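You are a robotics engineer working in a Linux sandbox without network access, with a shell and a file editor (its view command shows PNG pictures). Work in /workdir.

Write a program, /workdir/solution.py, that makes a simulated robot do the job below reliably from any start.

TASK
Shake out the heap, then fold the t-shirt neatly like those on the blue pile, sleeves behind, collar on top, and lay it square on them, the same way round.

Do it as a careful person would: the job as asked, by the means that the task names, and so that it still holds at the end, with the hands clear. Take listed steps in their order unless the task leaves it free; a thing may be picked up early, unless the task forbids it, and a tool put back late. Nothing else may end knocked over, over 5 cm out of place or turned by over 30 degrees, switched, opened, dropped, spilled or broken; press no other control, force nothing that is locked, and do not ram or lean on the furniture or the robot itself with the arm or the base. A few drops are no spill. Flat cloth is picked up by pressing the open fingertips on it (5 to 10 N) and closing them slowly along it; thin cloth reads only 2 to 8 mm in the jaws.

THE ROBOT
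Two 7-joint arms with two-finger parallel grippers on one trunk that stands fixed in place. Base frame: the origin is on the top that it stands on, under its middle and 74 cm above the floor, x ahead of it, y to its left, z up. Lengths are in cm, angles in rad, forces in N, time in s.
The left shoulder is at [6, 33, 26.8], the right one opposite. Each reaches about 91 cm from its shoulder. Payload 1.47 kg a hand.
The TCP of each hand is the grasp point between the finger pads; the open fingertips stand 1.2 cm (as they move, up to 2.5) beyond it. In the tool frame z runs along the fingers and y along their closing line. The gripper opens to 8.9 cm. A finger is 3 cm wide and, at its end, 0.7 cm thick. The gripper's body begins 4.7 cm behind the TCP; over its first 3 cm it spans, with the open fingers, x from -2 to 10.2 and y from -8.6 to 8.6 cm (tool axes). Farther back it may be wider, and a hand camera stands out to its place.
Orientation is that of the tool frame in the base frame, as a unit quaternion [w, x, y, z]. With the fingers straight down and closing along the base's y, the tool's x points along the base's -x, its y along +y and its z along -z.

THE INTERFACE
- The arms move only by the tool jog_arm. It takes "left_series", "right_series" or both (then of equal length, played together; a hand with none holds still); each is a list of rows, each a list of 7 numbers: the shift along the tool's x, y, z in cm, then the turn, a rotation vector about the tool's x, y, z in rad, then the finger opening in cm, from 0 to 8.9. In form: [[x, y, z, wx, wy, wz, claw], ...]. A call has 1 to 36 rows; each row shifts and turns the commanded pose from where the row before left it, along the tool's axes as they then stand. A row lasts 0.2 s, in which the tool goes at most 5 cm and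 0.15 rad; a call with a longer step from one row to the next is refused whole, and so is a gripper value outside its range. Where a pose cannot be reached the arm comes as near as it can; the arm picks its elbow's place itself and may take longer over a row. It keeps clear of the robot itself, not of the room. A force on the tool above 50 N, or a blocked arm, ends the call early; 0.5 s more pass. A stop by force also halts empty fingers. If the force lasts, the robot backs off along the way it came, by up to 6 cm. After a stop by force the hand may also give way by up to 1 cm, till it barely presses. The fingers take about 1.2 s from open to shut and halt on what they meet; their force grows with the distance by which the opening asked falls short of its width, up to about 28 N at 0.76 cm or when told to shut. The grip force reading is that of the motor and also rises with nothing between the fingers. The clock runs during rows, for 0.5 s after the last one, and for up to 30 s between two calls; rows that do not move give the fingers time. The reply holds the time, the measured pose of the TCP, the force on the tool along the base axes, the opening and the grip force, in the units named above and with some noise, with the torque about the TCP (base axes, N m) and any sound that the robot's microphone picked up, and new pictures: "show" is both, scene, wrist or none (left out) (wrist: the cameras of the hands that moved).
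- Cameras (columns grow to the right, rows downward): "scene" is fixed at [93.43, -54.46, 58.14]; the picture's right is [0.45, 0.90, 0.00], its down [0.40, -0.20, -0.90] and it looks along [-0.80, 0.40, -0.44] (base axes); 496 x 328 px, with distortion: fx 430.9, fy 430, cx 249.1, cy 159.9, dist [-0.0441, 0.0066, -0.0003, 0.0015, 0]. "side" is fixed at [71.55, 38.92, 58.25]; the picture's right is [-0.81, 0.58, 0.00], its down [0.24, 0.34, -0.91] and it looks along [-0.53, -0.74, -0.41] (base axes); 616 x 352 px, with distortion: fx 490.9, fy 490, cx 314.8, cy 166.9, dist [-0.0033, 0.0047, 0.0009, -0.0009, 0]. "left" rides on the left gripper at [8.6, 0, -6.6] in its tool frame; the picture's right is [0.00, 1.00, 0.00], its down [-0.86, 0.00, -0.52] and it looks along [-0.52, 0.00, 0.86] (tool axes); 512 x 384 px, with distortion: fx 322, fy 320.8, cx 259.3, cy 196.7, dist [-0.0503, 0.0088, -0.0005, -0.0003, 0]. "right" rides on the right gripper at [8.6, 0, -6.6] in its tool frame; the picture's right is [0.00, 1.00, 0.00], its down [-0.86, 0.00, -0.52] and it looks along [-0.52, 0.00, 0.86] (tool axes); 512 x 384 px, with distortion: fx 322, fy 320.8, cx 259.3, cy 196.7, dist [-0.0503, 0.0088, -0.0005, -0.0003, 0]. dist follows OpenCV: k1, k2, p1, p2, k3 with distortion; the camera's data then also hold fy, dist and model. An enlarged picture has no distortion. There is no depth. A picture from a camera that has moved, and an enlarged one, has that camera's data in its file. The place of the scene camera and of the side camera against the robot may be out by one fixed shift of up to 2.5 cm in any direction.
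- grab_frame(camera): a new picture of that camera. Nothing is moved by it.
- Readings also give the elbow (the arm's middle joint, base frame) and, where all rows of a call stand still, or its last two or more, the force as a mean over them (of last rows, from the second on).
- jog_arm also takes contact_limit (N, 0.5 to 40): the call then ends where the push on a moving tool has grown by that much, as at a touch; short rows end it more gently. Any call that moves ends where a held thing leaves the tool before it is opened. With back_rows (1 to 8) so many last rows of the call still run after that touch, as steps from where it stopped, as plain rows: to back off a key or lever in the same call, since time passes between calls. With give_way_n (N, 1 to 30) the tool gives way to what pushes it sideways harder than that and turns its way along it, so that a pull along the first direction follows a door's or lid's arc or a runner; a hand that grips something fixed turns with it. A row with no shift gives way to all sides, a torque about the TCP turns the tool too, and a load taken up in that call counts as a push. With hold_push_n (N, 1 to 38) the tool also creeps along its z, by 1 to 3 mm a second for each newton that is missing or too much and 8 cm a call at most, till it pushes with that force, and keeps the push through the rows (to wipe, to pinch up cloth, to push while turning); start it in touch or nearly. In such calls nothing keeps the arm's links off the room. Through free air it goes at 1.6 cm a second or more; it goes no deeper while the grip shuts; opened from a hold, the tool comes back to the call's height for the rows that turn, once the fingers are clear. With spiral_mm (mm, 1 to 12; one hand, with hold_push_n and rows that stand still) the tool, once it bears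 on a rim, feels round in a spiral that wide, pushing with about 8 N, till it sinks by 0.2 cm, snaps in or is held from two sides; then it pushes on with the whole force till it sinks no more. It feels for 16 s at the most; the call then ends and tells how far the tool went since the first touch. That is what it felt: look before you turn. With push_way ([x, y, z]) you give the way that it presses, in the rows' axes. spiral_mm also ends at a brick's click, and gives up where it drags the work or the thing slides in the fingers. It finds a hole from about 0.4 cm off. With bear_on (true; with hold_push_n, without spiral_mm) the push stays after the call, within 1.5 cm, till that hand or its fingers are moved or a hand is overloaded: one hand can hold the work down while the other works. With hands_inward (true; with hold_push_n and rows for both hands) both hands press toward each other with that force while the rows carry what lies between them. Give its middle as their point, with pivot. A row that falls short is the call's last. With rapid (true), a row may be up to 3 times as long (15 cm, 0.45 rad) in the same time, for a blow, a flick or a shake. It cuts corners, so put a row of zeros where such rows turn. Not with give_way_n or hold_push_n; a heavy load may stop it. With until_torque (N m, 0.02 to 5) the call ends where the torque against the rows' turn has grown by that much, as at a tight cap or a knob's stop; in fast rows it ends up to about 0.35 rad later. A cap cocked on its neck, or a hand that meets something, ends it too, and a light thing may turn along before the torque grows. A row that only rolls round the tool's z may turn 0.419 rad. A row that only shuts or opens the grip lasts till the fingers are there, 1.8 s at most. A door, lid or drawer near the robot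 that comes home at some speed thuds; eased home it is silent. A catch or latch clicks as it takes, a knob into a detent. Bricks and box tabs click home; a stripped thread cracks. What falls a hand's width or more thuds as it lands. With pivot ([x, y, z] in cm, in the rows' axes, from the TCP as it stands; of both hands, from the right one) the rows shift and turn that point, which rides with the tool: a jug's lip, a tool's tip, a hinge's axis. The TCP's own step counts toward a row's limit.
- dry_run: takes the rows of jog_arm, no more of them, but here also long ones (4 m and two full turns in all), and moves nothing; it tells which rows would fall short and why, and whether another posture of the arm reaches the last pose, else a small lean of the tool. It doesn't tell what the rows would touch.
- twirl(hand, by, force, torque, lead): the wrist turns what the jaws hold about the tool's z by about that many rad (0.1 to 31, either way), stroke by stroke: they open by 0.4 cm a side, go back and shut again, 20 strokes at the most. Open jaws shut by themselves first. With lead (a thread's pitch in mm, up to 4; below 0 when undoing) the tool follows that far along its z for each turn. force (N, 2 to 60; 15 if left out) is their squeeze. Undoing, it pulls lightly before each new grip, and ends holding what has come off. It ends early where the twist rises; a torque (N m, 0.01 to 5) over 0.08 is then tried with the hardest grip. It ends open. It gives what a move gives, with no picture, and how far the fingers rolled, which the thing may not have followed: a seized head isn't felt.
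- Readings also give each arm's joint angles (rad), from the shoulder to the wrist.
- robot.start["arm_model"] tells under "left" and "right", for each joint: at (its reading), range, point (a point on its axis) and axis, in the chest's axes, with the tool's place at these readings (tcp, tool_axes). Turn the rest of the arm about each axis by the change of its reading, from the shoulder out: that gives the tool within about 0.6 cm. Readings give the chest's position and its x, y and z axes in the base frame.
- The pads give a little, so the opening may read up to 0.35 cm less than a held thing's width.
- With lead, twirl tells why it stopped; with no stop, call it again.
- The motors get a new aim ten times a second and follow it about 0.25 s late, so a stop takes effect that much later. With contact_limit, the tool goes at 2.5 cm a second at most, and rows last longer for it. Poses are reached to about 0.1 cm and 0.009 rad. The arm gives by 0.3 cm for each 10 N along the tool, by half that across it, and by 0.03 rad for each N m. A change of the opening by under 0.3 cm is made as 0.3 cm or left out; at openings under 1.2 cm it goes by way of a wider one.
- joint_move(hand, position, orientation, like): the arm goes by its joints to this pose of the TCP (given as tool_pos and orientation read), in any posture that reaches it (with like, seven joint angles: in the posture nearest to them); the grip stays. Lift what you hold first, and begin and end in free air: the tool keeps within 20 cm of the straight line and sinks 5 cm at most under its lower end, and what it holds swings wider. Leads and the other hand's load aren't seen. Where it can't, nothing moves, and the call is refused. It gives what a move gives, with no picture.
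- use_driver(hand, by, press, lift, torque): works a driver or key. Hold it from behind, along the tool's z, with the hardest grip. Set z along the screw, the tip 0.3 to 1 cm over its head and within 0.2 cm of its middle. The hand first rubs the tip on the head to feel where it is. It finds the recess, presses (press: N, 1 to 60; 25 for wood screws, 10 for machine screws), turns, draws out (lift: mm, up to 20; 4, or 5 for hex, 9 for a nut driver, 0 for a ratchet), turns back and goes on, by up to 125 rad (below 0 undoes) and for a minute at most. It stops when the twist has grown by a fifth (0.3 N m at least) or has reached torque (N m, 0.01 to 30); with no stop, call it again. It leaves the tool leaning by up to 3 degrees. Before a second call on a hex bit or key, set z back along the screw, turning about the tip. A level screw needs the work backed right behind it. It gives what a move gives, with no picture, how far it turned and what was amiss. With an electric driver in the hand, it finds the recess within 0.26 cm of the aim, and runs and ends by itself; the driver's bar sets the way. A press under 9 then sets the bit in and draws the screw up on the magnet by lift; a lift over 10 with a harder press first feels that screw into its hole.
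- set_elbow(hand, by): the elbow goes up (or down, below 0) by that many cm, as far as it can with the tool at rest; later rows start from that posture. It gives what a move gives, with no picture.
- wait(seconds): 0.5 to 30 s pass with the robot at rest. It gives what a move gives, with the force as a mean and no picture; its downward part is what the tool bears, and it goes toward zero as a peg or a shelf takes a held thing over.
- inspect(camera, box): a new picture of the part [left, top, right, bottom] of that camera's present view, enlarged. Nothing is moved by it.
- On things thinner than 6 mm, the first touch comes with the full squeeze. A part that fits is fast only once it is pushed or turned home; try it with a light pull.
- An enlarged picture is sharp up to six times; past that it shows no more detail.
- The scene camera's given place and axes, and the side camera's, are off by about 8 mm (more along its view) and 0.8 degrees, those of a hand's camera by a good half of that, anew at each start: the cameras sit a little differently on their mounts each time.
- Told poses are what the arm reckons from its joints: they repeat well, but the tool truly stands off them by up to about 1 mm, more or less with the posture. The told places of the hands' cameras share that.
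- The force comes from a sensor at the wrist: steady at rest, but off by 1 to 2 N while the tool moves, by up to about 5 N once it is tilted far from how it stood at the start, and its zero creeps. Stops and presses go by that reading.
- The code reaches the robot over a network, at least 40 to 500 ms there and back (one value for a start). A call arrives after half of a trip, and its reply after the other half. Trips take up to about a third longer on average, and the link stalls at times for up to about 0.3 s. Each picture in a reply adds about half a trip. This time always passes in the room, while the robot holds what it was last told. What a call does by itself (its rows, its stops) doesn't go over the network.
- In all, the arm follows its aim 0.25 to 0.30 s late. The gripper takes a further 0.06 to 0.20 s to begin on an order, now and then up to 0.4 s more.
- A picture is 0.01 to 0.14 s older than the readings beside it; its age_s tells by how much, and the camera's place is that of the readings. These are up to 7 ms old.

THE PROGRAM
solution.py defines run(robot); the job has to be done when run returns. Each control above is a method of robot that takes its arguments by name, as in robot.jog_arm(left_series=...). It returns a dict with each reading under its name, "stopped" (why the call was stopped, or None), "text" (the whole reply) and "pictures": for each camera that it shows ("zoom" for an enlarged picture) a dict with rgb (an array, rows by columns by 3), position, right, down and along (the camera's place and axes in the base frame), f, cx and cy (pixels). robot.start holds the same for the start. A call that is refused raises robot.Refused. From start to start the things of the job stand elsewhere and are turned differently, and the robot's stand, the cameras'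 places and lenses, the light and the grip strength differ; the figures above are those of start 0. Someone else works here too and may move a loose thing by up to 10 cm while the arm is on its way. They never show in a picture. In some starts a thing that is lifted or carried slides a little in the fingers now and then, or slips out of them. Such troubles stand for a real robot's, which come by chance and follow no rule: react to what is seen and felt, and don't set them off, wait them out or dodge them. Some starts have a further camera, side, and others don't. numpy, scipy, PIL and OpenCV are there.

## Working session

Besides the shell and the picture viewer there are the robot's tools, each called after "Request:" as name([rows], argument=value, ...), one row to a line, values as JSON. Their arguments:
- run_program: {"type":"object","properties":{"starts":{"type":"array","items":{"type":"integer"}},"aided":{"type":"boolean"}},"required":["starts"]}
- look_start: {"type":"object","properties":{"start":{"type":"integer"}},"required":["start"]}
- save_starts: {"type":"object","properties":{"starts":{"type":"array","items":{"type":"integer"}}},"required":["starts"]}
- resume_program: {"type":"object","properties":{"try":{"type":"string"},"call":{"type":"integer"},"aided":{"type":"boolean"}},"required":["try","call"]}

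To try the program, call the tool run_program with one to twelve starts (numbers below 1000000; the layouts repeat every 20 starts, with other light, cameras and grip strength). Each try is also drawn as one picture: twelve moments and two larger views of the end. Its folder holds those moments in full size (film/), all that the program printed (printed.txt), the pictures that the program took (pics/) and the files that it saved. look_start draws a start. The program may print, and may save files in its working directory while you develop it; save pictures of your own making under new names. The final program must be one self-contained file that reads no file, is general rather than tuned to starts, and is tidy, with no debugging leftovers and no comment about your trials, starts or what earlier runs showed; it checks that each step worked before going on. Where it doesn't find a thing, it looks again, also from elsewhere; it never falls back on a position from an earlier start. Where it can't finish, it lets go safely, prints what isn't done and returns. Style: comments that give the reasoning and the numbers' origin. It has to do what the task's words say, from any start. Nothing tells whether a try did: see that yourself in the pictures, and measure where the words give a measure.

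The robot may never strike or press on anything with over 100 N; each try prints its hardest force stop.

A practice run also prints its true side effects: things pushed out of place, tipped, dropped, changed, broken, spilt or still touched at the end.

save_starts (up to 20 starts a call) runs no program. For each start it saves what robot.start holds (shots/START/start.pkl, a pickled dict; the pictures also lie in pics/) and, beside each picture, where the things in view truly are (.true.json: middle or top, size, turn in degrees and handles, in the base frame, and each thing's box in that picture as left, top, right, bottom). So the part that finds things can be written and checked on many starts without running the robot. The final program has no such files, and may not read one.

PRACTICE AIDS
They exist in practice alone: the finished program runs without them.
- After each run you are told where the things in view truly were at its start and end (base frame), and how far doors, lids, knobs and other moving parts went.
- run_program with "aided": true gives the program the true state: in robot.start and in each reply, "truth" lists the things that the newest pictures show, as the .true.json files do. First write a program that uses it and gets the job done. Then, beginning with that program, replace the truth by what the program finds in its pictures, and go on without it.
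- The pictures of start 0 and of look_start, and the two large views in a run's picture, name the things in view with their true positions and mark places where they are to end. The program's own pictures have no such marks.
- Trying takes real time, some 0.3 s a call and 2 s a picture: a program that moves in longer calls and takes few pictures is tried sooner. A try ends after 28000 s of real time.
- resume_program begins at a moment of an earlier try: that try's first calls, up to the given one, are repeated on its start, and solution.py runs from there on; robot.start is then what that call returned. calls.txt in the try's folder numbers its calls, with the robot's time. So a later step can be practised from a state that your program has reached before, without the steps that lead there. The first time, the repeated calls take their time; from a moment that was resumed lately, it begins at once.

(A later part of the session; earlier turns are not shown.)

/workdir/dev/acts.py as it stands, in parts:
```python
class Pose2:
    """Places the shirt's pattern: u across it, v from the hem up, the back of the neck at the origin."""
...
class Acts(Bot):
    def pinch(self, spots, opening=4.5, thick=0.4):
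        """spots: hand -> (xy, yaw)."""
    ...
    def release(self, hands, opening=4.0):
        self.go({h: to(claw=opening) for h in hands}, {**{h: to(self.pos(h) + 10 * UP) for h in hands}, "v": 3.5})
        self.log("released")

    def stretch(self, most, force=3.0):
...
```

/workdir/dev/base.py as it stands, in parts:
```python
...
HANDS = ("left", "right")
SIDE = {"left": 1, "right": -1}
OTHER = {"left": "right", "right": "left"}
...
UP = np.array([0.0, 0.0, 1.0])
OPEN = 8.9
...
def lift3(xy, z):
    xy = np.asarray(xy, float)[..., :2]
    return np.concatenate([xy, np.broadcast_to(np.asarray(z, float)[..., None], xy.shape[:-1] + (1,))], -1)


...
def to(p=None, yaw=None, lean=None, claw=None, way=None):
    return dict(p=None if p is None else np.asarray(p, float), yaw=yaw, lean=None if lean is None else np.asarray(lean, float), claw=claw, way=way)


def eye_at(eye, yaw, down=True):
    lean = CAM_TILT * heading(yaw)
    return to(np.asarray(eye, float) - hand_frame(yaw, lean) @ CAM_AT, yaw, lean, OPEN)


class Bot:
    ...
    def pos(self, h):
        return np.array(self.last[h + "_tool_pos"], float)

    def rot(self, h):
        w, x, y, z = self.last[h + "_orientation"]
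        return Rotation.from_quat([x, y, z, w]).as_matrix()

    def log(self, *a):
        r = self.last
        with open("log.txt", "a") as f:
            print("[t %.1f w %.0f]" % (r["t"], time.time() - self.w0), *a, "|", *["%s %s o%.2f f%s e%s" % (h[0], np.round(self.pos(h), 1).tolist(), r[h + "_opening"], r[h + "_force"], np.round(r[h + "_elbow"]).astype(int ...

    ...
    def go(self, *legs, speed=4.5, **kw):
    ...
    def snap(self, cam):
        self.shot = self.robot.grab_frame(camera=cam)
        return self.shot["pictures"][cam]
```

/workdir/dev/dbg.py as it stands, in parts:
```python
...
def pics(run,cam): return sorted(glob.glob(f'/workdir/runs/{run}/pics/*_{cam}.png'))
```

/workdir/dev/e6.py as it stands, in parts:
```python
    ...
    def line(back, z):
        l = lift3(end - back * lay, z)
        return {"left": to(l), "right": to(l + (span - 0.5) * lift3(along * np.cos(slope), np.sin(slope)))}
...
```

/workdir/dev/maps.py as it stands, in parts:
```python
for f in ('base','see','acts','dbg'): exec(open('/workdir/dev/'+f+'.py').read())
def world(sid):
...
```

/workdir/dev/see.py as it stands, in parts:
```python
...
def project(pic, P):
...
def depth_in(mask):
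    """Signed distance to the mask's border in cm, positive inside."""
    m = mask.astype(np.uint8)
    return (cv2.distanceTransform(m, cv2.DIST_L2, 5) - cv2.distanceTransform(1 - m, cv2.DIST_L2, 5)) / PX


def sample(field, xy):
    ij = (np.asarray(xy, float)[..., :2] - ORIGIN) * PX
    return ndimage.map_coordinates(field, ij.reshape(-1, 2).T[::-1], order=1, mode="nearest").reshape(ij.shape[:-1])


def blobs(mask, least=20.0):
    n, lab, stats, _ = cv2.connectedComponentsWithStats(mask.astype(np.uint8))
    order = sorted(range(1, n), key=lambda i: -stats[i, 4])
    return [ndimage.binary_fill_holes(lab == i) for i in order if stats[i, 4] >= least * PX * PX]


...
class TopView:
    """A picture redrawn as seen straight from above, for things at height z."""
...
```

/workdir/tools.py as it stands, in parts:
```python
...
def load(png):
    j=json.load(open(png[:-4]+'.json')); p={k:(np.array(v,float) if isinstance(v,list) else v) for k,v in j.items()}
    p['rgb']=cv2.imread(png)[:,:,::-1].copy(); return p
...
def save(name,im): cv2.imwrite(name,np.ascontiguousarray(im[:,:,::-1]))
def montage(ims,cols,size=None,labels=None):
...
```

View /workdir/v/o.jpg

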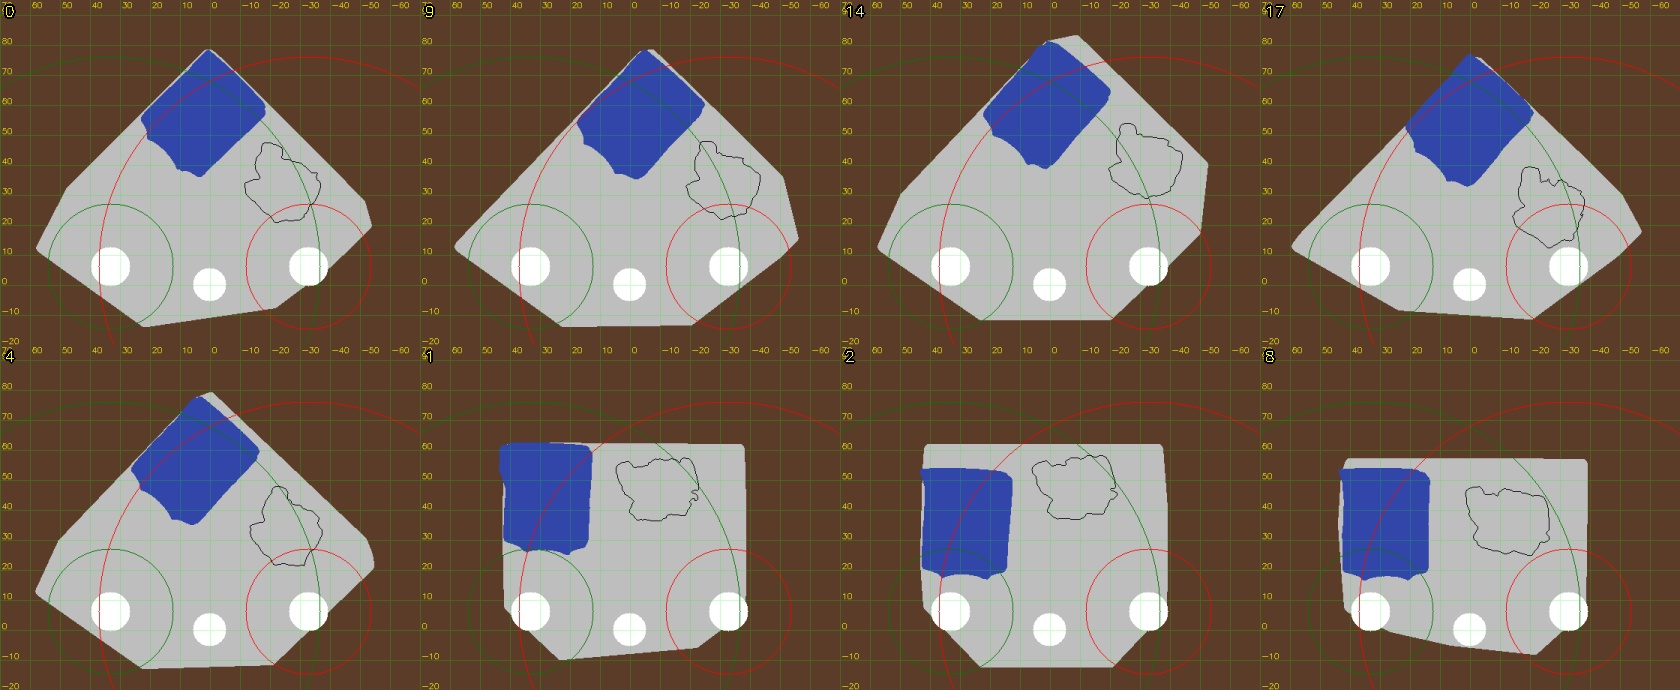

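```bash
cd /workdir; tail -n 9 runs/005_start5/calls.txt; tail -n 9 runs/005_start12/calls.txt; grep -E "shaken|hem held" runs/005_start5/log.txt runs/005_start12/log.txt | cut -c1-120 | tail -8
cd dev; cat > e8.py <<'E'
def run(robot):
    b = Acts(robot)
    try:
        trial(b, robot)
    except Trouble as e:
        b.log("TROUBLE", e)


def trial(b, robot):
    five = robot.start["t"] > 110
    centre, yaw = ((36.1, 28.3), 94.0) if five else ((45.0, 27.0), 87.0)
    truth = {}
    def look(h):
        pic = b.snap(h)
        for t in b.shot.get("truth", []):
            if t["name"] == "blue t-shirt":
                truth.update(t)
                b.log("look", h, {k: t[k] for k in ("own_corners", "neck", "lies_open", "top_z")})
        return pic
    span = np.linalg.norm(b.pos("left") - b.pos("right")) - 0.7
    def pair(q, v, z, half):
        return {h: to(lift3(q(SIDE[h] * half, v), z), way=q.up) for h in HANDS}
    s = Pose2([19, -12], np.pi)
    b.go(pair(s, 66, 68, span / 2), {"n": 5}, {**pair(s, 66, 63.5, span / 2), "v": 2}, {**pair(s, 60, 61, span / 2), "v": 2},
         {**pair(s, 12, 14, span / 2), "v": 3.5}, {**pair(s, 2, 4, span / 2), "v": 2.5}); b.log("spread"); look("scene")
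    b.release(HANDS)
    aside = eye_at([40, -52, 52], 0.3)
    b.go({"left": eye_at(lift3(s(0, 48), 56), 0.0), "right": aside})
    look("left")
    q = Pose2(truth["neck"][:2], np.pi)
    v_fold = 30.5
    b.pinch({h: (q(SIDE[h] * 20.5, v_fold), 0.0) for h in HANDS})
    f = Pose2([21, -4], np.pi)
    b.go({**pair(q, v_fold, 15, 20.7), "v": 3}, pair(q, v_fold + 8, 42, 20.7), pair(f, 66, 42, 20.7), {"n": 5}); b.log("ridge"); look("scene")
    b.go({**pair(f, 66, 35, 20.7), "v": 2}, {**pair(f, 61, 32.5, 20.7), "v": 2}, {**pair(f, v_fold + 1, 3.2, 20.7), "v": 3}); b.log("crossed")
    b.release(HANDS)
    b.go({"left": eye_at(lift3(f(0, 50), 52), 0.0), "right": aside})
    pic = look("left")
    oc = np.array(truth["own_corners"])[:, :2]
    q = Pose2(truth["neck"][:2], f.collar)
    uv = np.c_[(oc - q.origin) @ q.across, 64 + (oc - q.origin) @ q.up]
    hem = uv[:2][np.argsort(uv[:2, 0])]
    v_hem = np.interp(-14.3, *hem.T)
    v = TopView(pic, 0.5)
    depth = depth_in(blobs(v.blue)[0])
    vv = np.arange(45, 15, -0.1)
    v_fold = vv[np.argmax(sample(depth, q(-14.3, vv[:, None])) < 0)]
    b.log("uv", np.round(uv, 1).tolist(), "hem %.1f fold %.1f" % (v_hem, v_fold))
    va, vb = min(v_hem, 63) - 2.0, v_fold + 2.2
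    p = Pose2(centre, np.radians(yaw + 90))
    p = Pose2(p.origin + p.up * ((64 - (66.5 + v_fold) / 2)), p.collar)
    near, tilt = "right", 0.7
    at_v = {near: va, OTHER[near]: vb}
    b.pinch({h: (q(-14.3, at_v[h]), 0.0) for h in HANDS}, 4.5 if five else 6.0, 0.8)
    def ridge(q, u, z, lean=(0.0, 0.0)):
        return {h: to(lift3(q(u, at_v[h] + (0.3 if h == near else -0.3)), z), q.collar - np.pi, lean[i] * q.across, way=q.across) for i, h in enumerate(HANDS)}
    b.go({**ridge(q, -12, 12), "v": 2.5}, {**ridge(q, 0, 35), "v": 3.5}, ridge(q, 0, 57)); b.log("J lifted")
    look("scene")
    top_z, H = 3.9, 50.0
    b.go(ridge(p, -7.5, top_z + H + 3, (0, 0.6)), {"n": 6}); b.log("J over"); look("scene")
    b.go({**ridge(p, -7.5, top_z + H - 1, (0, 0.6)), "v": 2}, {**ridge(p, 15.5, top_z + 29, (0.2, 1.2)), "v": 3}); b.log("J turn"); look("scene")
    b.go({**ridge(p, -7, top_z + 7, (tilt, tilt)), "v": 3}, {**ridge(p, -13.5, top_z + 2.8, (tilt, tilt)), "v": 2}); b.log("J laid"); look("scene")
    back = {h: b.pos(h) - 5 * b.rot(h)[:, 2] for h in HANDS}
    b.go({h: to(claw=2.5) for h in HANDS}, {**{h: to(back[h], lean=tilt * p.across) for h in HANDS}, "v": 1.5}, {h: to(back[h] + 12 * UP, lean=tilt * p.across) for h in HANDS})
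    b.go({"right": to([30, -30, 35], 0.0, claw=OPEN), "left": to(b.pos("left") + 15 * UP)}, {"left": eye_at(lift3(p(0, 48), 46), p.collar - np.pi / 2)})
    look("left"); look("scene")
E
cat base.py see.py acts.py e8.py > ../solution.py; python3 -c "import ast;ast.parse(open('/workdir/solution.py').read())"
```

```text
37 114.9 s jog_arm
38 118.4 s jog_arm
39 120.7 s jog_arm
40 121.0 s grab_frame
41 128.0 s jog_arm
42 130.3 s jog_arm
43 133.5 s jog_arm
44 133.8 s grab_frame
45 134.1 s inspect
37 95.4 s jog_arm
38 98.7 s jog_arm
39 100.9 s jog_arm
40 101.0 s grab_frame
41 108.0 s jog_arm
42 110.1 s jog_arm
43 113.8 s jog_arm
44 113.9 s grab_frame
45 114.1 s inspect
runs/005_start5/log.txt:[t 85.8 w 632] shaken | l [34.0, 20.9, 63.7] o0.39 f[0.1, -1.2, -1.2] r [33.9, -47.1, 64.0] o0.3
runs/005_start5/log.txt:[t 114.9 w 771] hem held | l [38.0, 5.9, 69.8] o0.23 f[0.5, 0.4, -0.5] r [37.9, -31.7, 69.8] o0.
runs/005_start5/log.txt:[t 120.7 w 809] shaken | l [37.8, 11.5, 69.9] o0.27 f[-0.1, -2.5, -0.8] r [37.6, -37.2, 69.8] o0
runs/005_start12/log.txt:[t 25.5 w 146] shaken | l [36.6, 31.2, 54.4] o8.88 f[-0.1, -0.5, 0.2] r [37.8, -15.0, 89.7] o0.
runs/005_start12/log.txt:[t 49.5 w 344] shaken | l [31.9, 31.7, 57.9] o0.36 f[0.2, -3.5, -0.7] r [31.9, -48.0, 58.0] o0.
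runs/005_start12/log.txt:[t 73.5 w 555] shaken | l [34.0, 20.3, 63.8] o0.36 f[0.1, -3.7, -0.8] r [33.9, -46.4, 64.0] o0.
runs/005_start12/log.txt:[t 95.4 w 689] hem held | l [38.2, 5.8, 69.7] o0.32 f[-0.2, -0.4, -0.7] r [38.4, -32.0, 69.7] o
runs/005_start12/log.txt:[t 100.9 w 715] shaken | l [38.0, 10.6, 69.7] o0.32 f[0.0, -3.3, -0.8] r [38.2, -36.9, 69.9] o0
```

Request:
resume_program(try="005_start5", call=39, aided=true)

```text
start 5: the program ran to its end; ended at 163 s after 11 calls; force stops 1, the hardest at 50 N; side effects: tee pile is still touched; cook tee is still touched; picture: runs/011_start5/film.png
truly, at the start (base frame, cm): blue t-shirt middle [51.7, -10.5, 4.4], its own corners (two of the hem, then the upper outer ends) [[61.1, -9.5, 0.4], [50.6, -12.4, 0.2], [59.5, 2.5, 1.2], [58.6, -16.3, 0.1]], the middle of its top edge [40.5, -7.4, 0.4], 12% lying open; folded blue t-shirt middle [36.1, 28.3, 2.9], turned 94.0 degrees; folded blue t-shirt middle [34.6, 27.4, 0.9], turned 91.0 degrees
truly, at the end (base frame, cm): blue t-shirt middle [38.3, -3.7, 2.0], its own corners (two of the hem, then the upper outer ends) [[29.3, 14.2, 4.0], [30.2, -26.6, 0.1], [30.4, -23.5, 0.3], [31.0, 20.8, 5.2]], the middle of its top edge [20.3, -3.3, 0.2], 44% lying open; folded blue t-shirt middle [37.4, 28.0, 2.8], turned 99.0 degrees; folded blue t-shirt middle [35.8, 26.6, 0.9], turned 95.0 degrees
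```

Request:
resume_program(try="005_start12", call=39, aided=true)

```text
start 12: the program ran to its end; ended at 142 s after 11 calls; force stops 1, the hardest at 50 N; side effects: cook tee is still touched; picture: runs/012_start12/film.png
truly, at the start (base frame, cm): blue t-shirt middle [46.7, -12.5, 4.4], its own corners (two of the hem, then the upper outer ends) [[56.1, -12.7, 0.5], [45.4, -14.3, 0.2], [56.0, -0.6, 1.2], [52.9, -19.2, 0.1]], the middle of its top edge [36.0, -8.2, 0.4], 12% lying open; folded blue t-shirt middle [45.0, 27.0, 2.9], turned 87.0 degrees; folded blue t-shirt middle [43.4, 27.1, 0.9], turned 84.0 degrees
truly, at the end (base frame, cm): blue t-shirt middle [39.8, -2.5, 1.8], its own corners (two of the hem, then the upper outer ends) [[29.1, 14.4, 2.3], [28.3, -22.9, 0.2], [33.1, -24.3, 0.2], [31.0, 19.2, 5.8]], the middle of its top edge [20.0, -2.4, 0.2], 48% lying open; folded blue t-shirt middle [47.8, 26.6, 2.9], turned 90.0 degrees; folded blue t-shirt middle [46.1, 26.2, 0.9], turned 87.0 degrees
```

```bash
ls -d /workdir/runs/01*
```

```text
/workdir/runs/010_start0
/workdir/runs/010_start1
/workdir/runs/010_start12
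/workdir/runs/010_start14
/workdir/runs/010_start15
/workdir/runs/010_start17
/workdir/runs/010_start19
/workdir/runs/010_start2
/workdir/runs/010_start5
/workdir/runs/010_start6
/workdir/runs/010_start8
/workdir/runs/010_start9
/workdir/runs/011_start5
/workdir/runs/012_start12
```

```bash
cd /workdir; W=210 ./lg 011 5 | sed -E 's/ e\[[^]]*\]//g' | tail -22; W=210 ./lg 012 12 | sed -E 's/ e\[[^]]*\]//g' | tail -6; cd dev; cat > pv.py <<'E'
import sys
for f in ('base','see','acts','dbg'): exec(open('/workdir/dev/'+f+'.py').read())
# pv.py cols width run:from[:to[:cam]] ...
cols,w=int(sys.argv[1]),int(sys.argv[2]); ims=[];labs=[]
for a in sys.argv[3:]:
    r,*x=a.split(':'); lo=int(x[0]); hi=int(x[1]) if len(x)>1 and x[1] else 999; cam=x[2] if len(x)>2 else ''
    r=r.replace('_','_start')
    for f in sorted(glob.glob(f'/workdir/runs/{r}/pics/*{cam}.png')):
        n=f.split('/')[-1]
        if lo<=int(n[:3])<=hi: ims.append(load(f)['rgb']); labs.append(r[9:]+' '+n[:-4])
save('/workdir/v/o.jpg',montage(ims,cols,(w,w*3//4),labs))
E
python3 pv.py 4 420 011_5:1 012_12:1
```

```text
== 5
130 spread | l [81.0,12.2,4.1] o0.27 r [81.0,-35.9,4.0] o0.35 
130 look scene {'own_corners': [[81.5,12.0,1.3],[80.8,-36.2,1.2],[35.9,-41.0,-6.5],[31.7,9.3,1.2]],'neck': [23.9,-13.4,0.2],'lies_open': 0.83,'top_z': 4.0} | l [81.0,12.2,4.1] o0.27 r [81.0,-35.9,4.
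133 released | l [81.0,12.4,13.8] o3.98 r [80.9,-36.4,13.7] o3.98 
138 look left {'own_corners': [[69.4,5.3,-25.5],[68.8,-39.8,-22.9],[36.2,-40.9,-7.5],[35.3,9.0,1.2]],'neck': [25.0,-13.4,0.6],'lies_open': 0.61,'top_z': 3.5} | l [31.0,-12.0,46.0] o8.89 r [36.3,-53.2
151 pinched | l [58.5,7.1,2.7] o0.35 r [58.7,-33.8,2.7] o0.31 
157 ridge | l [19.3,16.6,42.0] o0.35 r [18.9,-24.6,41.8] o0.27 
157 look scene {'own_corners': [[24.3,17.1,7.5],[21.7,-26.7,9.1],[17.8,-23.2,13.5],[15.8,18.2,20.1]],'neck': [12.0,-2.2,8.1],'lies_open': 0.16,'top_z': 41.3} | l [19.3,16.6,42.0] o0.35 r [18.9,-24.
162 STOP | l [53.1,16.3,6.2] o0.31 r [52.3,-24.8,4.4] o0.27 stopped in row 21 (left hand): the force on the tool passed its limit at 50 N (the readings are from after the stop); the com
162 TROUBLE stopped in row 21 (left hand): the force on the tool passed its limit at 50 N (the readings are from after the stop); the commanded pose is now the measured one | l [53.1,16.3,6.2] o0.31
118 look left {'own_corners': [[70.8,13.0,-23.2],[69.3,-31.7,-24.7],[38.8,-41.4,-4.9],[35.0,9.4,1.8]],'neck': [24.5,-12.5,0.2],'lies_open': 0.6,'top_z': 4.7} | l [31.0,-12.0,45.8] o8.88 r [36.3,-53.3
131 pinched | l [58.1,7.9,2.7] o0.36 r [58.2,-33.1,2.7] o0.24 
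136 ridge | l [19.3,16.7,42.0] o0.36 r [19.2,-24.6,42.0] o0.24 
136 look scene {'own_corners': [[23.8,16.7,10.7],[22.1,-24.2,8.7],[19.2,-25.6,18.1],[14.2,18.8,18.4]],'neck': [14.1,-2.7,8.0],'lies_open': 0.17,'top_z': 41.3} | l [19.3,16.7,42.0] o0.36 r [19.2,-24
142 STOP | l [53.5,16.2,6.8] o0.36 r [52.7,-24.8,4.1] o0.24 stopped in row 21 (left hand): the force on the tool passed its limit at 50 N (the readings are from after the stop); the com
142 TROUBLE stopped in row 21 (left hand): the force on the tool passed its limit at 50 N (the readings are from after the stop); the commanded pose is now the measured one | l [53.5,16.2,6.8] o0.36
```

View /workdir/v/o.jpg

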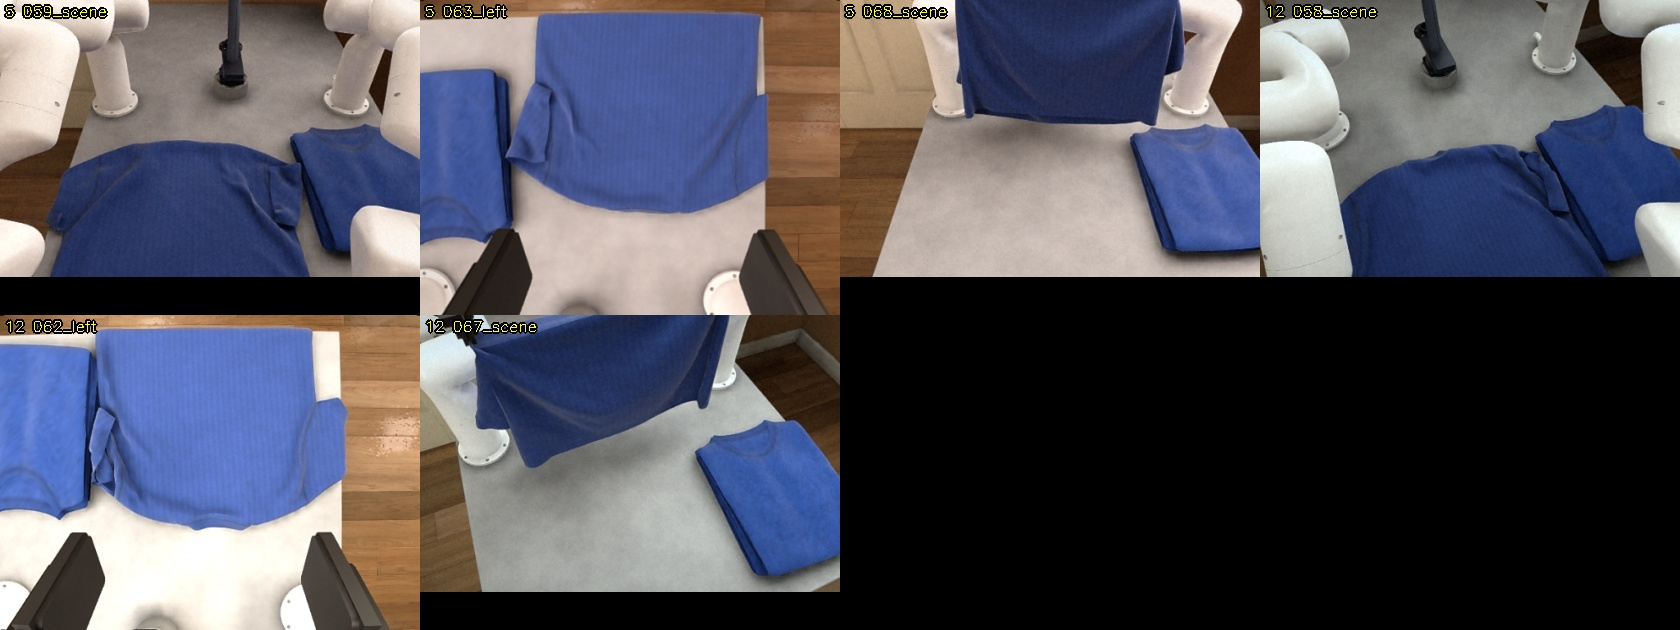

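```bash
cd /workdir/dev; python3 - <<'E'
s=open('e8.py').read()
s=s.replace('''return {h: to(lift3(q(SIDE[h] * half, v), z), way=q.up) for h in HANDS}''','''return {h: to(lift3(q(SIDE[h] * half, v), max(z, 7.3 if q(SIDE[h] * half, v)[1] > 10 and q(0, v)[0] < 68 else 0)), way=q.up) for h in HANDS}''')
s=s.replace('s = Pose2([19, -12], np.pi)','s = Pose2([15, -12], np.pi)').replace('pair(s, 66, 68, span / 2), {"n": 5}, {**pair(s, 66, 63.5, span / 2), "v": 2}, {**pair(s, 60, 61, span / 2), "v": 2}','{**pair(s, 62, 68, span / 2), "v": 2.5}, {"n": 5}, {**pair(s, 62, 65.5, span / 2), "v": 2}, {**pair(s, 56, 61, span / 2), "v": 2}')
s=s.replace('pair(s, 12, 14, span / 2)','pair(s, 9, 14, span / 2)').replace('pair(s, 2, 4, span / 2)','pair(s, -1, 4, span / 2)')
s=s.replace('''pair(q, v_fold + 8, 42, 20.7), pair(f, 66, 42, 20.7), {"n": 5}); b.log("ridge"); look("scene")''','''pair(q, v_fold + 8, 42, 20.7))
    half = b.stretch(46, 1.5) / 2 - 0.3
    b.go({**pair(f, 65, 42, half), "v": 2.5}, {"n": 6}); b.log("ridge"); look("scene")''')
s=s.replace('''{**pair(f, 66, 35, 20.7), "v": 2}, {**pair(f, 61, 32.5, 20.7), "v": 2}, {**pair(f, v_fold + 1, 3.2, 20.7), "v": 3}''','''{**pair(f, 65, 37, half), "v": 2}, {**pair(f, 60, 33, half), "v": 2}, {**pair(f, v_fold, 3.2, half), "v": 3}''')
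s=s.replace('v_fold = 30.5','v_fold = 31.0')
open('e8.py','w').write(s)
E
cat base.py see.py acts.py e8.py > ../solution.py
```

```text
(no output)
```

Request:
resume_program(try="005_start5", call=39, aided=true)

```text
start 5: the program ran to its end; ended at 212 s after 30 calls; force stops 0; side effects: none; picture: runs/013_start5/film.png
truly, at the start (base frame, cm): blue t-shirt middle [51.7, -10.5, 4.4], its own corners (two of the hem, then the upper outer ends) [[61.1, -9.5, 0.4], [50.6, -12.4, 0.2], [59.5, 2.5, 1.2], [58.6, -16.3, 0.1]], the middle of its top edge [40.5, -7.4, 0.4], 12% lying open; folded blue t-shirt middle [36.1, 28.3, 2.9], turned 94.0 degrees; folded blue t-shirt middle [34.6, 27.4, 0.9], turned 91.0 degrees
truly, at the end (base frame, cm): blue t-shirt middle [36.8, 29.3, 5.2], its own corners (two of the hem, then the upper outer ends) [[19.1, 34.3, 4.1], [27.0, 25.4, 4.8], [29.3, 35.1, 4.8], [33.5, 26.3, 4.0]], the middle of its top edge [19.7, 27.5, 4.4], 27% lying open; folded blue t-shirt middle [36.1, 28.3, 2.9], turned 94.0 degrees; folded blue t-shirt middle [34.6, 27.4, 0.9], turned 91.0 degrees
```

```bash
cd /workdir; W=210 ./lg 013 5 | sed -E 's/ e\[[^]]*\]//g' | tail -24; cd dev; python3 pv.py 4 420 013_5:1
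```

```text
131 spread | l [80.0,12.1,4.1] o0.27 r [80.2,-36.1,4.2] o0.39 
131 look scene {'own_corners': [[80.4,12.0,1.4],[79.8,-36.3,1.5],[31.9,-42.6,-0.4],[30.2,8.3,1.3]],'neck': [20.7,-13.5,0.3],'lies_open': 0.84,'top_z': 3.6} | l [80.0,12.1,4.1] o0.27 r [80.2,-36.1,4.
134 released | l [80.1,12.4,13.9] o3.98 r [80.0,-36.4,14.0] o4.02 
139 look left {'own_corners': [[71.4,3.7,-23.2],[69.4,-39.5,-21.1],[32.5,-42.7,-1.6],[33.7,8.3,1.2]],'neck': [22.6,-13.3,0.3],'lies_open': 0.62,'top_z': 3.3} | l [27.2,-12.1,46.1] o8.89 r [36.5,-53.2
152 pinched | l [55.7,7.1,2.7] o0.27 r [55.8,-33.7,2.8] o0.35 
157 STOP | l [47.8,8.5,41.6] o0.27 r [47.6,-35.0,41.7] o0.35 stopped in row 4 (right hand): the force on the tool changed by as much as was asked; the commanded pose now lies on the row'
157 stretched 43.4 | l [47.8,8.5,41.6] o0.27 r [47.6,-35.0,41.7] o0.35 stopped in row 4 (right hand): the force on the tool changed by as much as was asked; the commanded pose now lies o
162 ridge | l [20.1,17.4,41.9] o0.27 r [20.0,-25.5,42.1] o0.35 
162 look scene {'own_corners': [[20.5,14.5,5.9],[25.0,-30.8,9.8],[18.9,-26.9,17.4],[16.4,18.8,20.8]],'neck': [16.9,-4.2,10.1],'lies_open': 0.15,'top_z': 41.0} | l [20.1,17.4,41.9] o0.27 r [20.0,-25
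168 crossed | l [54.2,17.4,7.5] o0.27 r [54.0,-25.6,3.2] o0.35 
170 released | l [54.1,17.4,17.4] o4.02 r [54.0,-25.6,13.1] o3.98 
174 look left {'own_corners': [[23.4,13.0,1.0],[32.3,-30.2,0.1],[34.1,-26.1,1.3],[34.0,14.9,5.1]],'neck': [24.8,-4.7,0.4],'lies_open': 0.44,'top_z': 6.9} | l [31.1,-3.8,42.0] o8.89 r [36.3,-53.2,41.
174 uv [[17.7,65.4],[-25.5,56.5],[-21.4,54.7],[19.6,54.8]] hem 58.8 fold 31.9 | l [31.1,-3.8,42.0] o8.89 r [36.3,-53.2,41.9] o8.85 
182 pinched | l [55.1,-19.4,3.0] o0.43 r [32.1,-18.9,3.0] o0.59 
187 J lifted | l [55.0,-4.7,56.5] o0.39 r [31.7,-4.7,56.7] o0.55 
187 look scene {'own_corners': [[25.7,-6.3,21.3],[31.6,-4.6,43.0],[35.0,-8.4,35.6],[39.2,-0.9,6.2]],'neck': [24.6,-2.8,41.4],'lies_open': 0.08,'top_z': 56.2} | l [55.0,-4.7,56.5] o0.39 r [31.7,-4.7,
192 J over | l [52.1,22.0,56.9] o0.35 r [28.6,20.3,56.9] o0.51 
192 look scene {'own_corners': [[21.4,19.6,22.1],[28.1,21.8,43.5],[31.2,18.9,35.7],[33.7,26.0,6.9]],'neck': [20.7,22.7,42.6],'lies_open': 0.08,'top_z': 56.9} | l [52.1,22.0,56.9] o0.35 r [28.6,20.3,
196 J turn | l [50.4,44.8,33.0] o0.35 r [27.2,43.2,33.0] o0.51 
196 look scene {'own_corners': [[19.2,34.4,4.5],[25.7,44.8,21.1],[28.2,42.2,12.8],[33.5,26.3,4.0]],'neck': [18.6,46.7,21.0],'lies_open': 0.19,'top_z': 33.5} | l [50.4,44.8,33.0] o0.35 r [27.2,43.2,33
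200 J laid | l [52.3,16.1,6.8] o0.35 r [29.2,14.4,6.9] o0.51 
200 look scene {'own_corners': [[19.1,34.3,4.1],[27.0,25.3,4.9],[29.4,35.0,4.8],[33.5,26.3,4.0]],'neck': [19.8,27.5,4.4],'lies_open': 0.26,'top_z': 8.1} | l [52.3,16.1,6.8] o0.35 r [29.2,14.4,6.9] o
211 look left {'own_corners': [[19.1,34.3,4.1],[27.0,25.4,4.8],[29.3,35.1,4.8],[33.5,26.3,4.0]],'neck': [19.7,27.5,4.4],'lies_open': 0.27,'top_z': 8.0} | l [37.5,24.4,35.9] o8.85 r [29.9,-29.9,35.0]
211 look scene {'own_corners': [[19.1,34.3,4.1],[27.0,25.4,4.8],[29.3,35.1,4.8],[33.5,26.3,4.0]],'neck': [19.7,27.5,4.4],'lies_open': 0.27,'top_z': 8.0} | l [37.5,24.4,35.9] o8.85 r [29.9,-29.9,35.0
```

View /workdir/v/o.jpg

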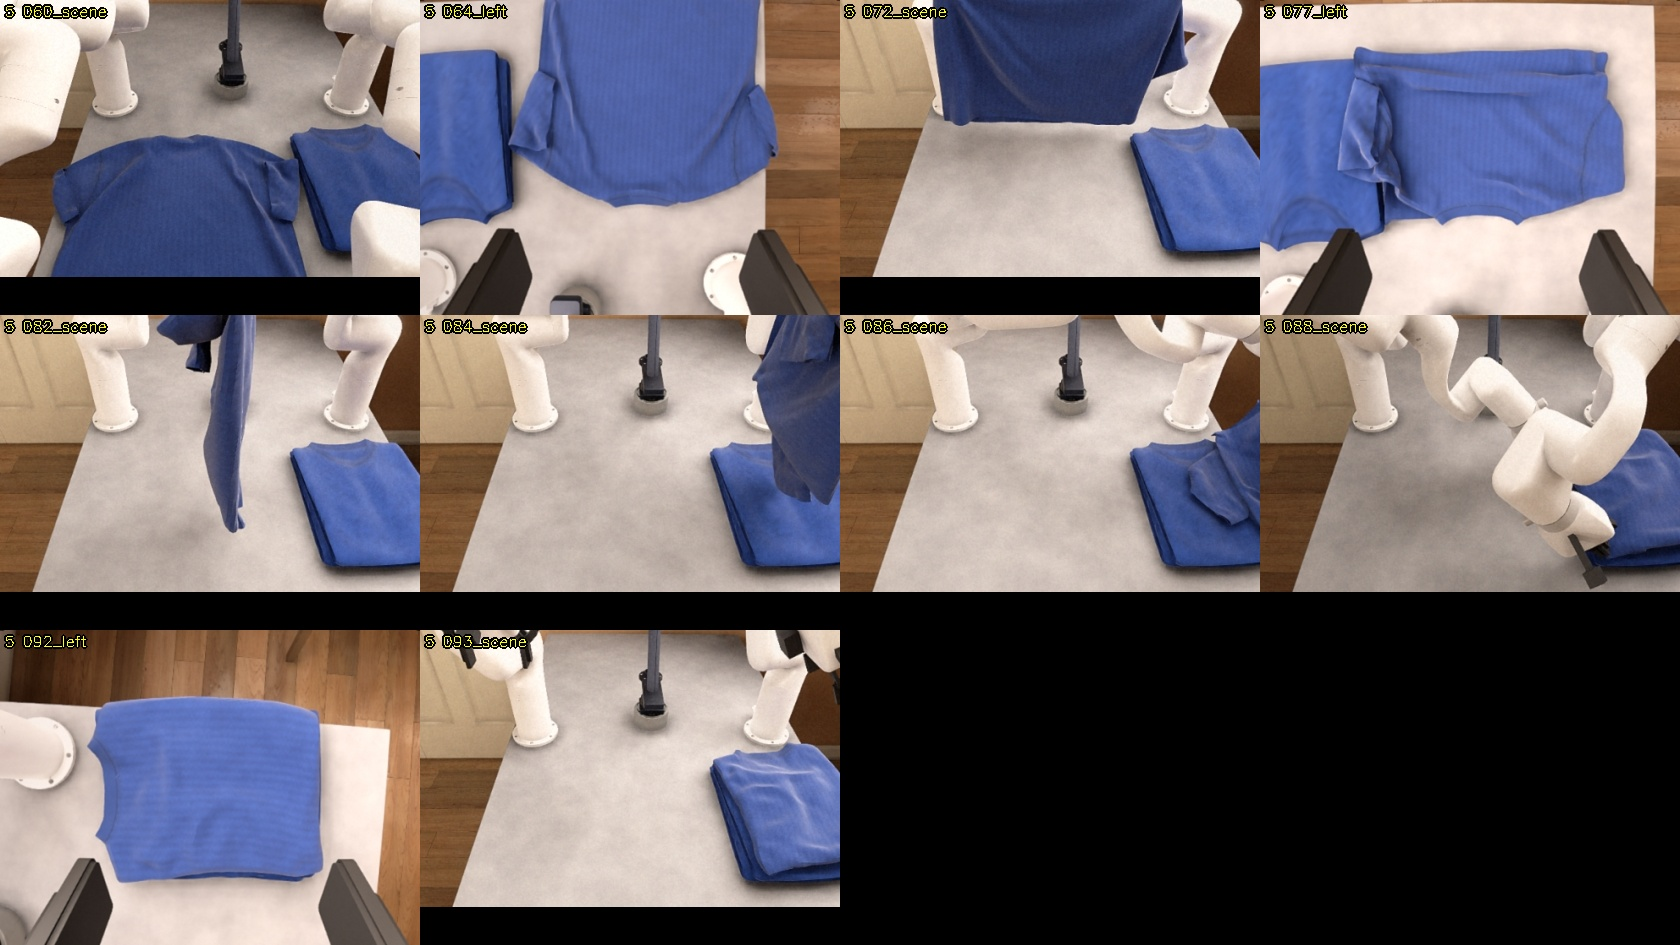

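```bash
cd /workdir/dev; cat > t9.py <<'E'
for f in ('base','see','acts','dbg'): exec(open(f+'.py').read())
def pv(pic,c,yaw,z,half=26,s=12):
    q=Pose2(c,np.radians(yaw+90)); t=(np.arange(2*half*s)+.5)/s-half
    U,V=np.meshgrid(t,-t); P=q.origin+U[...,None]*q.across+V[...,None]*q.up
    uv=project(pic,lift3(P,z)).astype(np.float32); im=cv2.remap(pic['rgb'],uv[...,0],uv[...,1],cv2.INTER_CUBIC)
    k=lambda u,v:(int((u+half)*s),int((half-v)*s))
    cv2.rectangle(im,k(-14.3,18.6),k(14.3,-18.6),(255,255,0),1); cv2.rectangle(im,k(-16.8,21.1),k(16.8,-21.1),(255,0,0),1)
    return im
if __name__=='__main__':
    a=pv(load('../runs/013_start5/pics/092_left.png'),(36.1,28.3),94,5.5)
    b=pv(load(pics('010_start5','left')[1]),(36.1,28.3),94,3.5)
    c=cv2.resize(load('../runs/013_start5/pics/093_scene.png')['rgb'][120:328,290:496],(624,624),interpolation=cv2.INTER_CUBIC)
    save('../v/o.jpg',montage([a,b,c],3,(540,540)))
E
python3 t9.py
```

```text
(no output)
```

View /workdir/v/o.jpg

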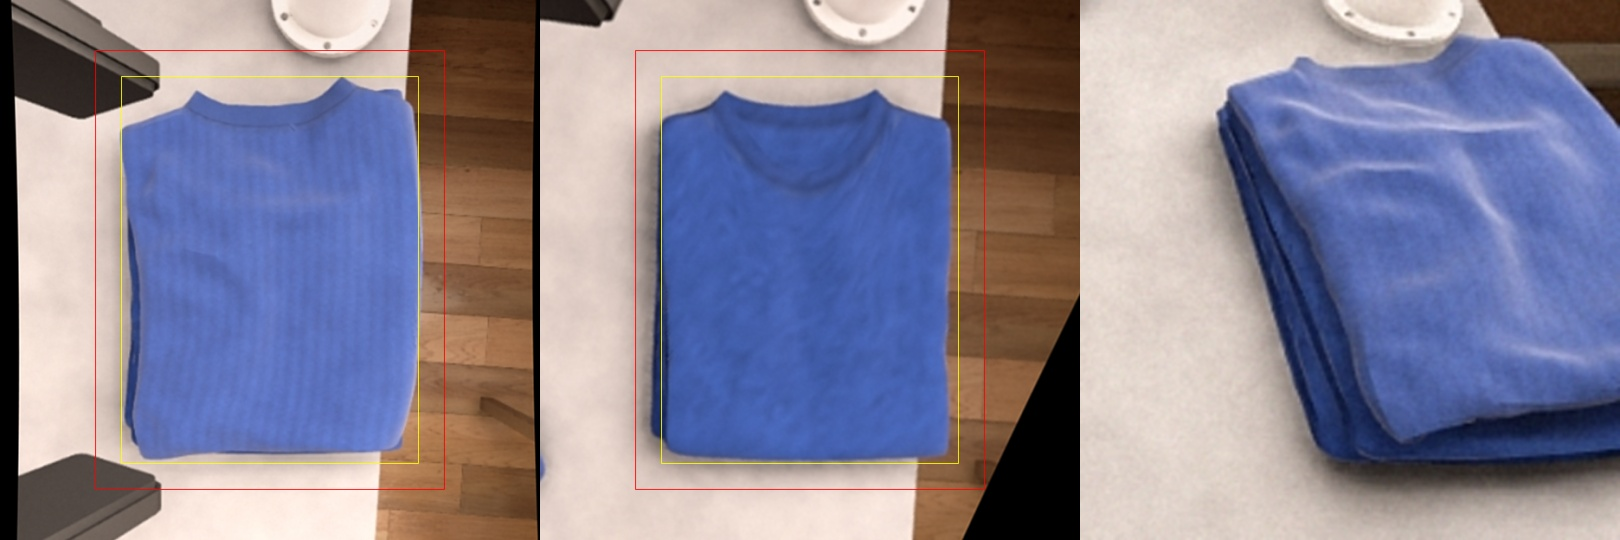

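```bash
cd /workdir/dev; cat > t10.py <<'E'
for f in ('base','see','acts','dbg'): exec(open(f+'.py').read())
def pv(pic,q,z,u0=-32,u1=32,v0=44,v1=70,s=13):
    U,V=np.meshgrid(u0+(np.arange((u1-u0)*s)+.5)/s,v1-(np.arange((v1-v0)*s)+.5)/s); P=q(U[...,None],V[...,None])
    uv=project(pic,lift3(P,z)).astype(np.float32); im=cv2.remap(pic['rgb'],uv[...,0],uv[...,1],cv2.INTER_CUBIC)
    for u in range(u0+2,u1,5): cv2.line(im,((u-u0)*s,0),((u-u0)*s,8),(255,0,0),1); cv2.putText(im,str(u),((u-u0)*s-8,20),0,.35,(0,0,0),1)
    for v in range(v0,v1,2): cv2.line(im,(0,(v1-v)*s),(8,(v1-v)*s),(255,0,0),1); cv2.putText(im,str(v),(10,(v1-v)*s+4),0,.35,(0,0,0),1)
    return im
if __name__=='__main__':
  ims=[]
  for f,n,a in (('013_start5/pics/064_left',(22.6,-13.3),176),('013_start5/pics/077_left',(24.8,-4.7),177),('012_start12/pics/062_left',(24.5,-12.5),180),('010_start19/pics/031_left',(27.5,-4.9),192)):
    pic=load(f'../runs/{f}.png'); q=Pose2(n,np.radians(a)); ims.append(pv(pic,q,0.3))
    d=depth_in(blobs(TopView(pic,0.3).blue)[0]); vv=np.arange(70,45,-.05)
    print([round(float(vv[np.argmax(sample(d,q(u,vv[:,None]))>0)]),1) for u in (-26,-23,-20,-17,-14,-11,-9,-8,-7,-6,-4,-2,0,2,4,6,7,8,9,11,14,17,20,23)])
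  save('../v/o.jpg',montage(ims,2))
E
python3 t10.py
```

```text
[55.0, 57.1, 59.3, 60.8, 62.1, 63.2, 63.4, 63.6, 64.0, 64.3, 64.4, 64.3, 64.5, 64.9, 65.3, 64.9, 64.5, 64.0, 63.9, 63.4, 62.2, 60.7, 59.1, 57.4]
[59.1, 60.0, 61.1, 62.3, 63.4, 64.2, 65.1, 66.0, 65.3, 65.0, 64.5, 64.6, 64.4, 64.8, 65.1, 66.2, 66.6, 65.7, 65.5, 65.8, 66.2, 66.8, 69.7, 68.6]
[54.1, 56.1, 58.6, 60.4, 61.6, 62.9, 63.4, 63.4, 63.6, 64.1, 64.1, 63.9, 63.9, 64.1, 64.6, 63.6, 63.4, 63.1, 63.1, 62.9, 62.1, 60.9, 58.9, 56.6]
[63.0, 63.1, 63.5, 63.7, 64.0, 64.2, 64.3, 64.3, 64.5, 64.6, 63.7, 64.3, 63.9, 63.4, 63.3, 63.4, 63.4, 63.7, 62.8, 60.8, 58.4, 57.2, 59.1, 60.4]
```

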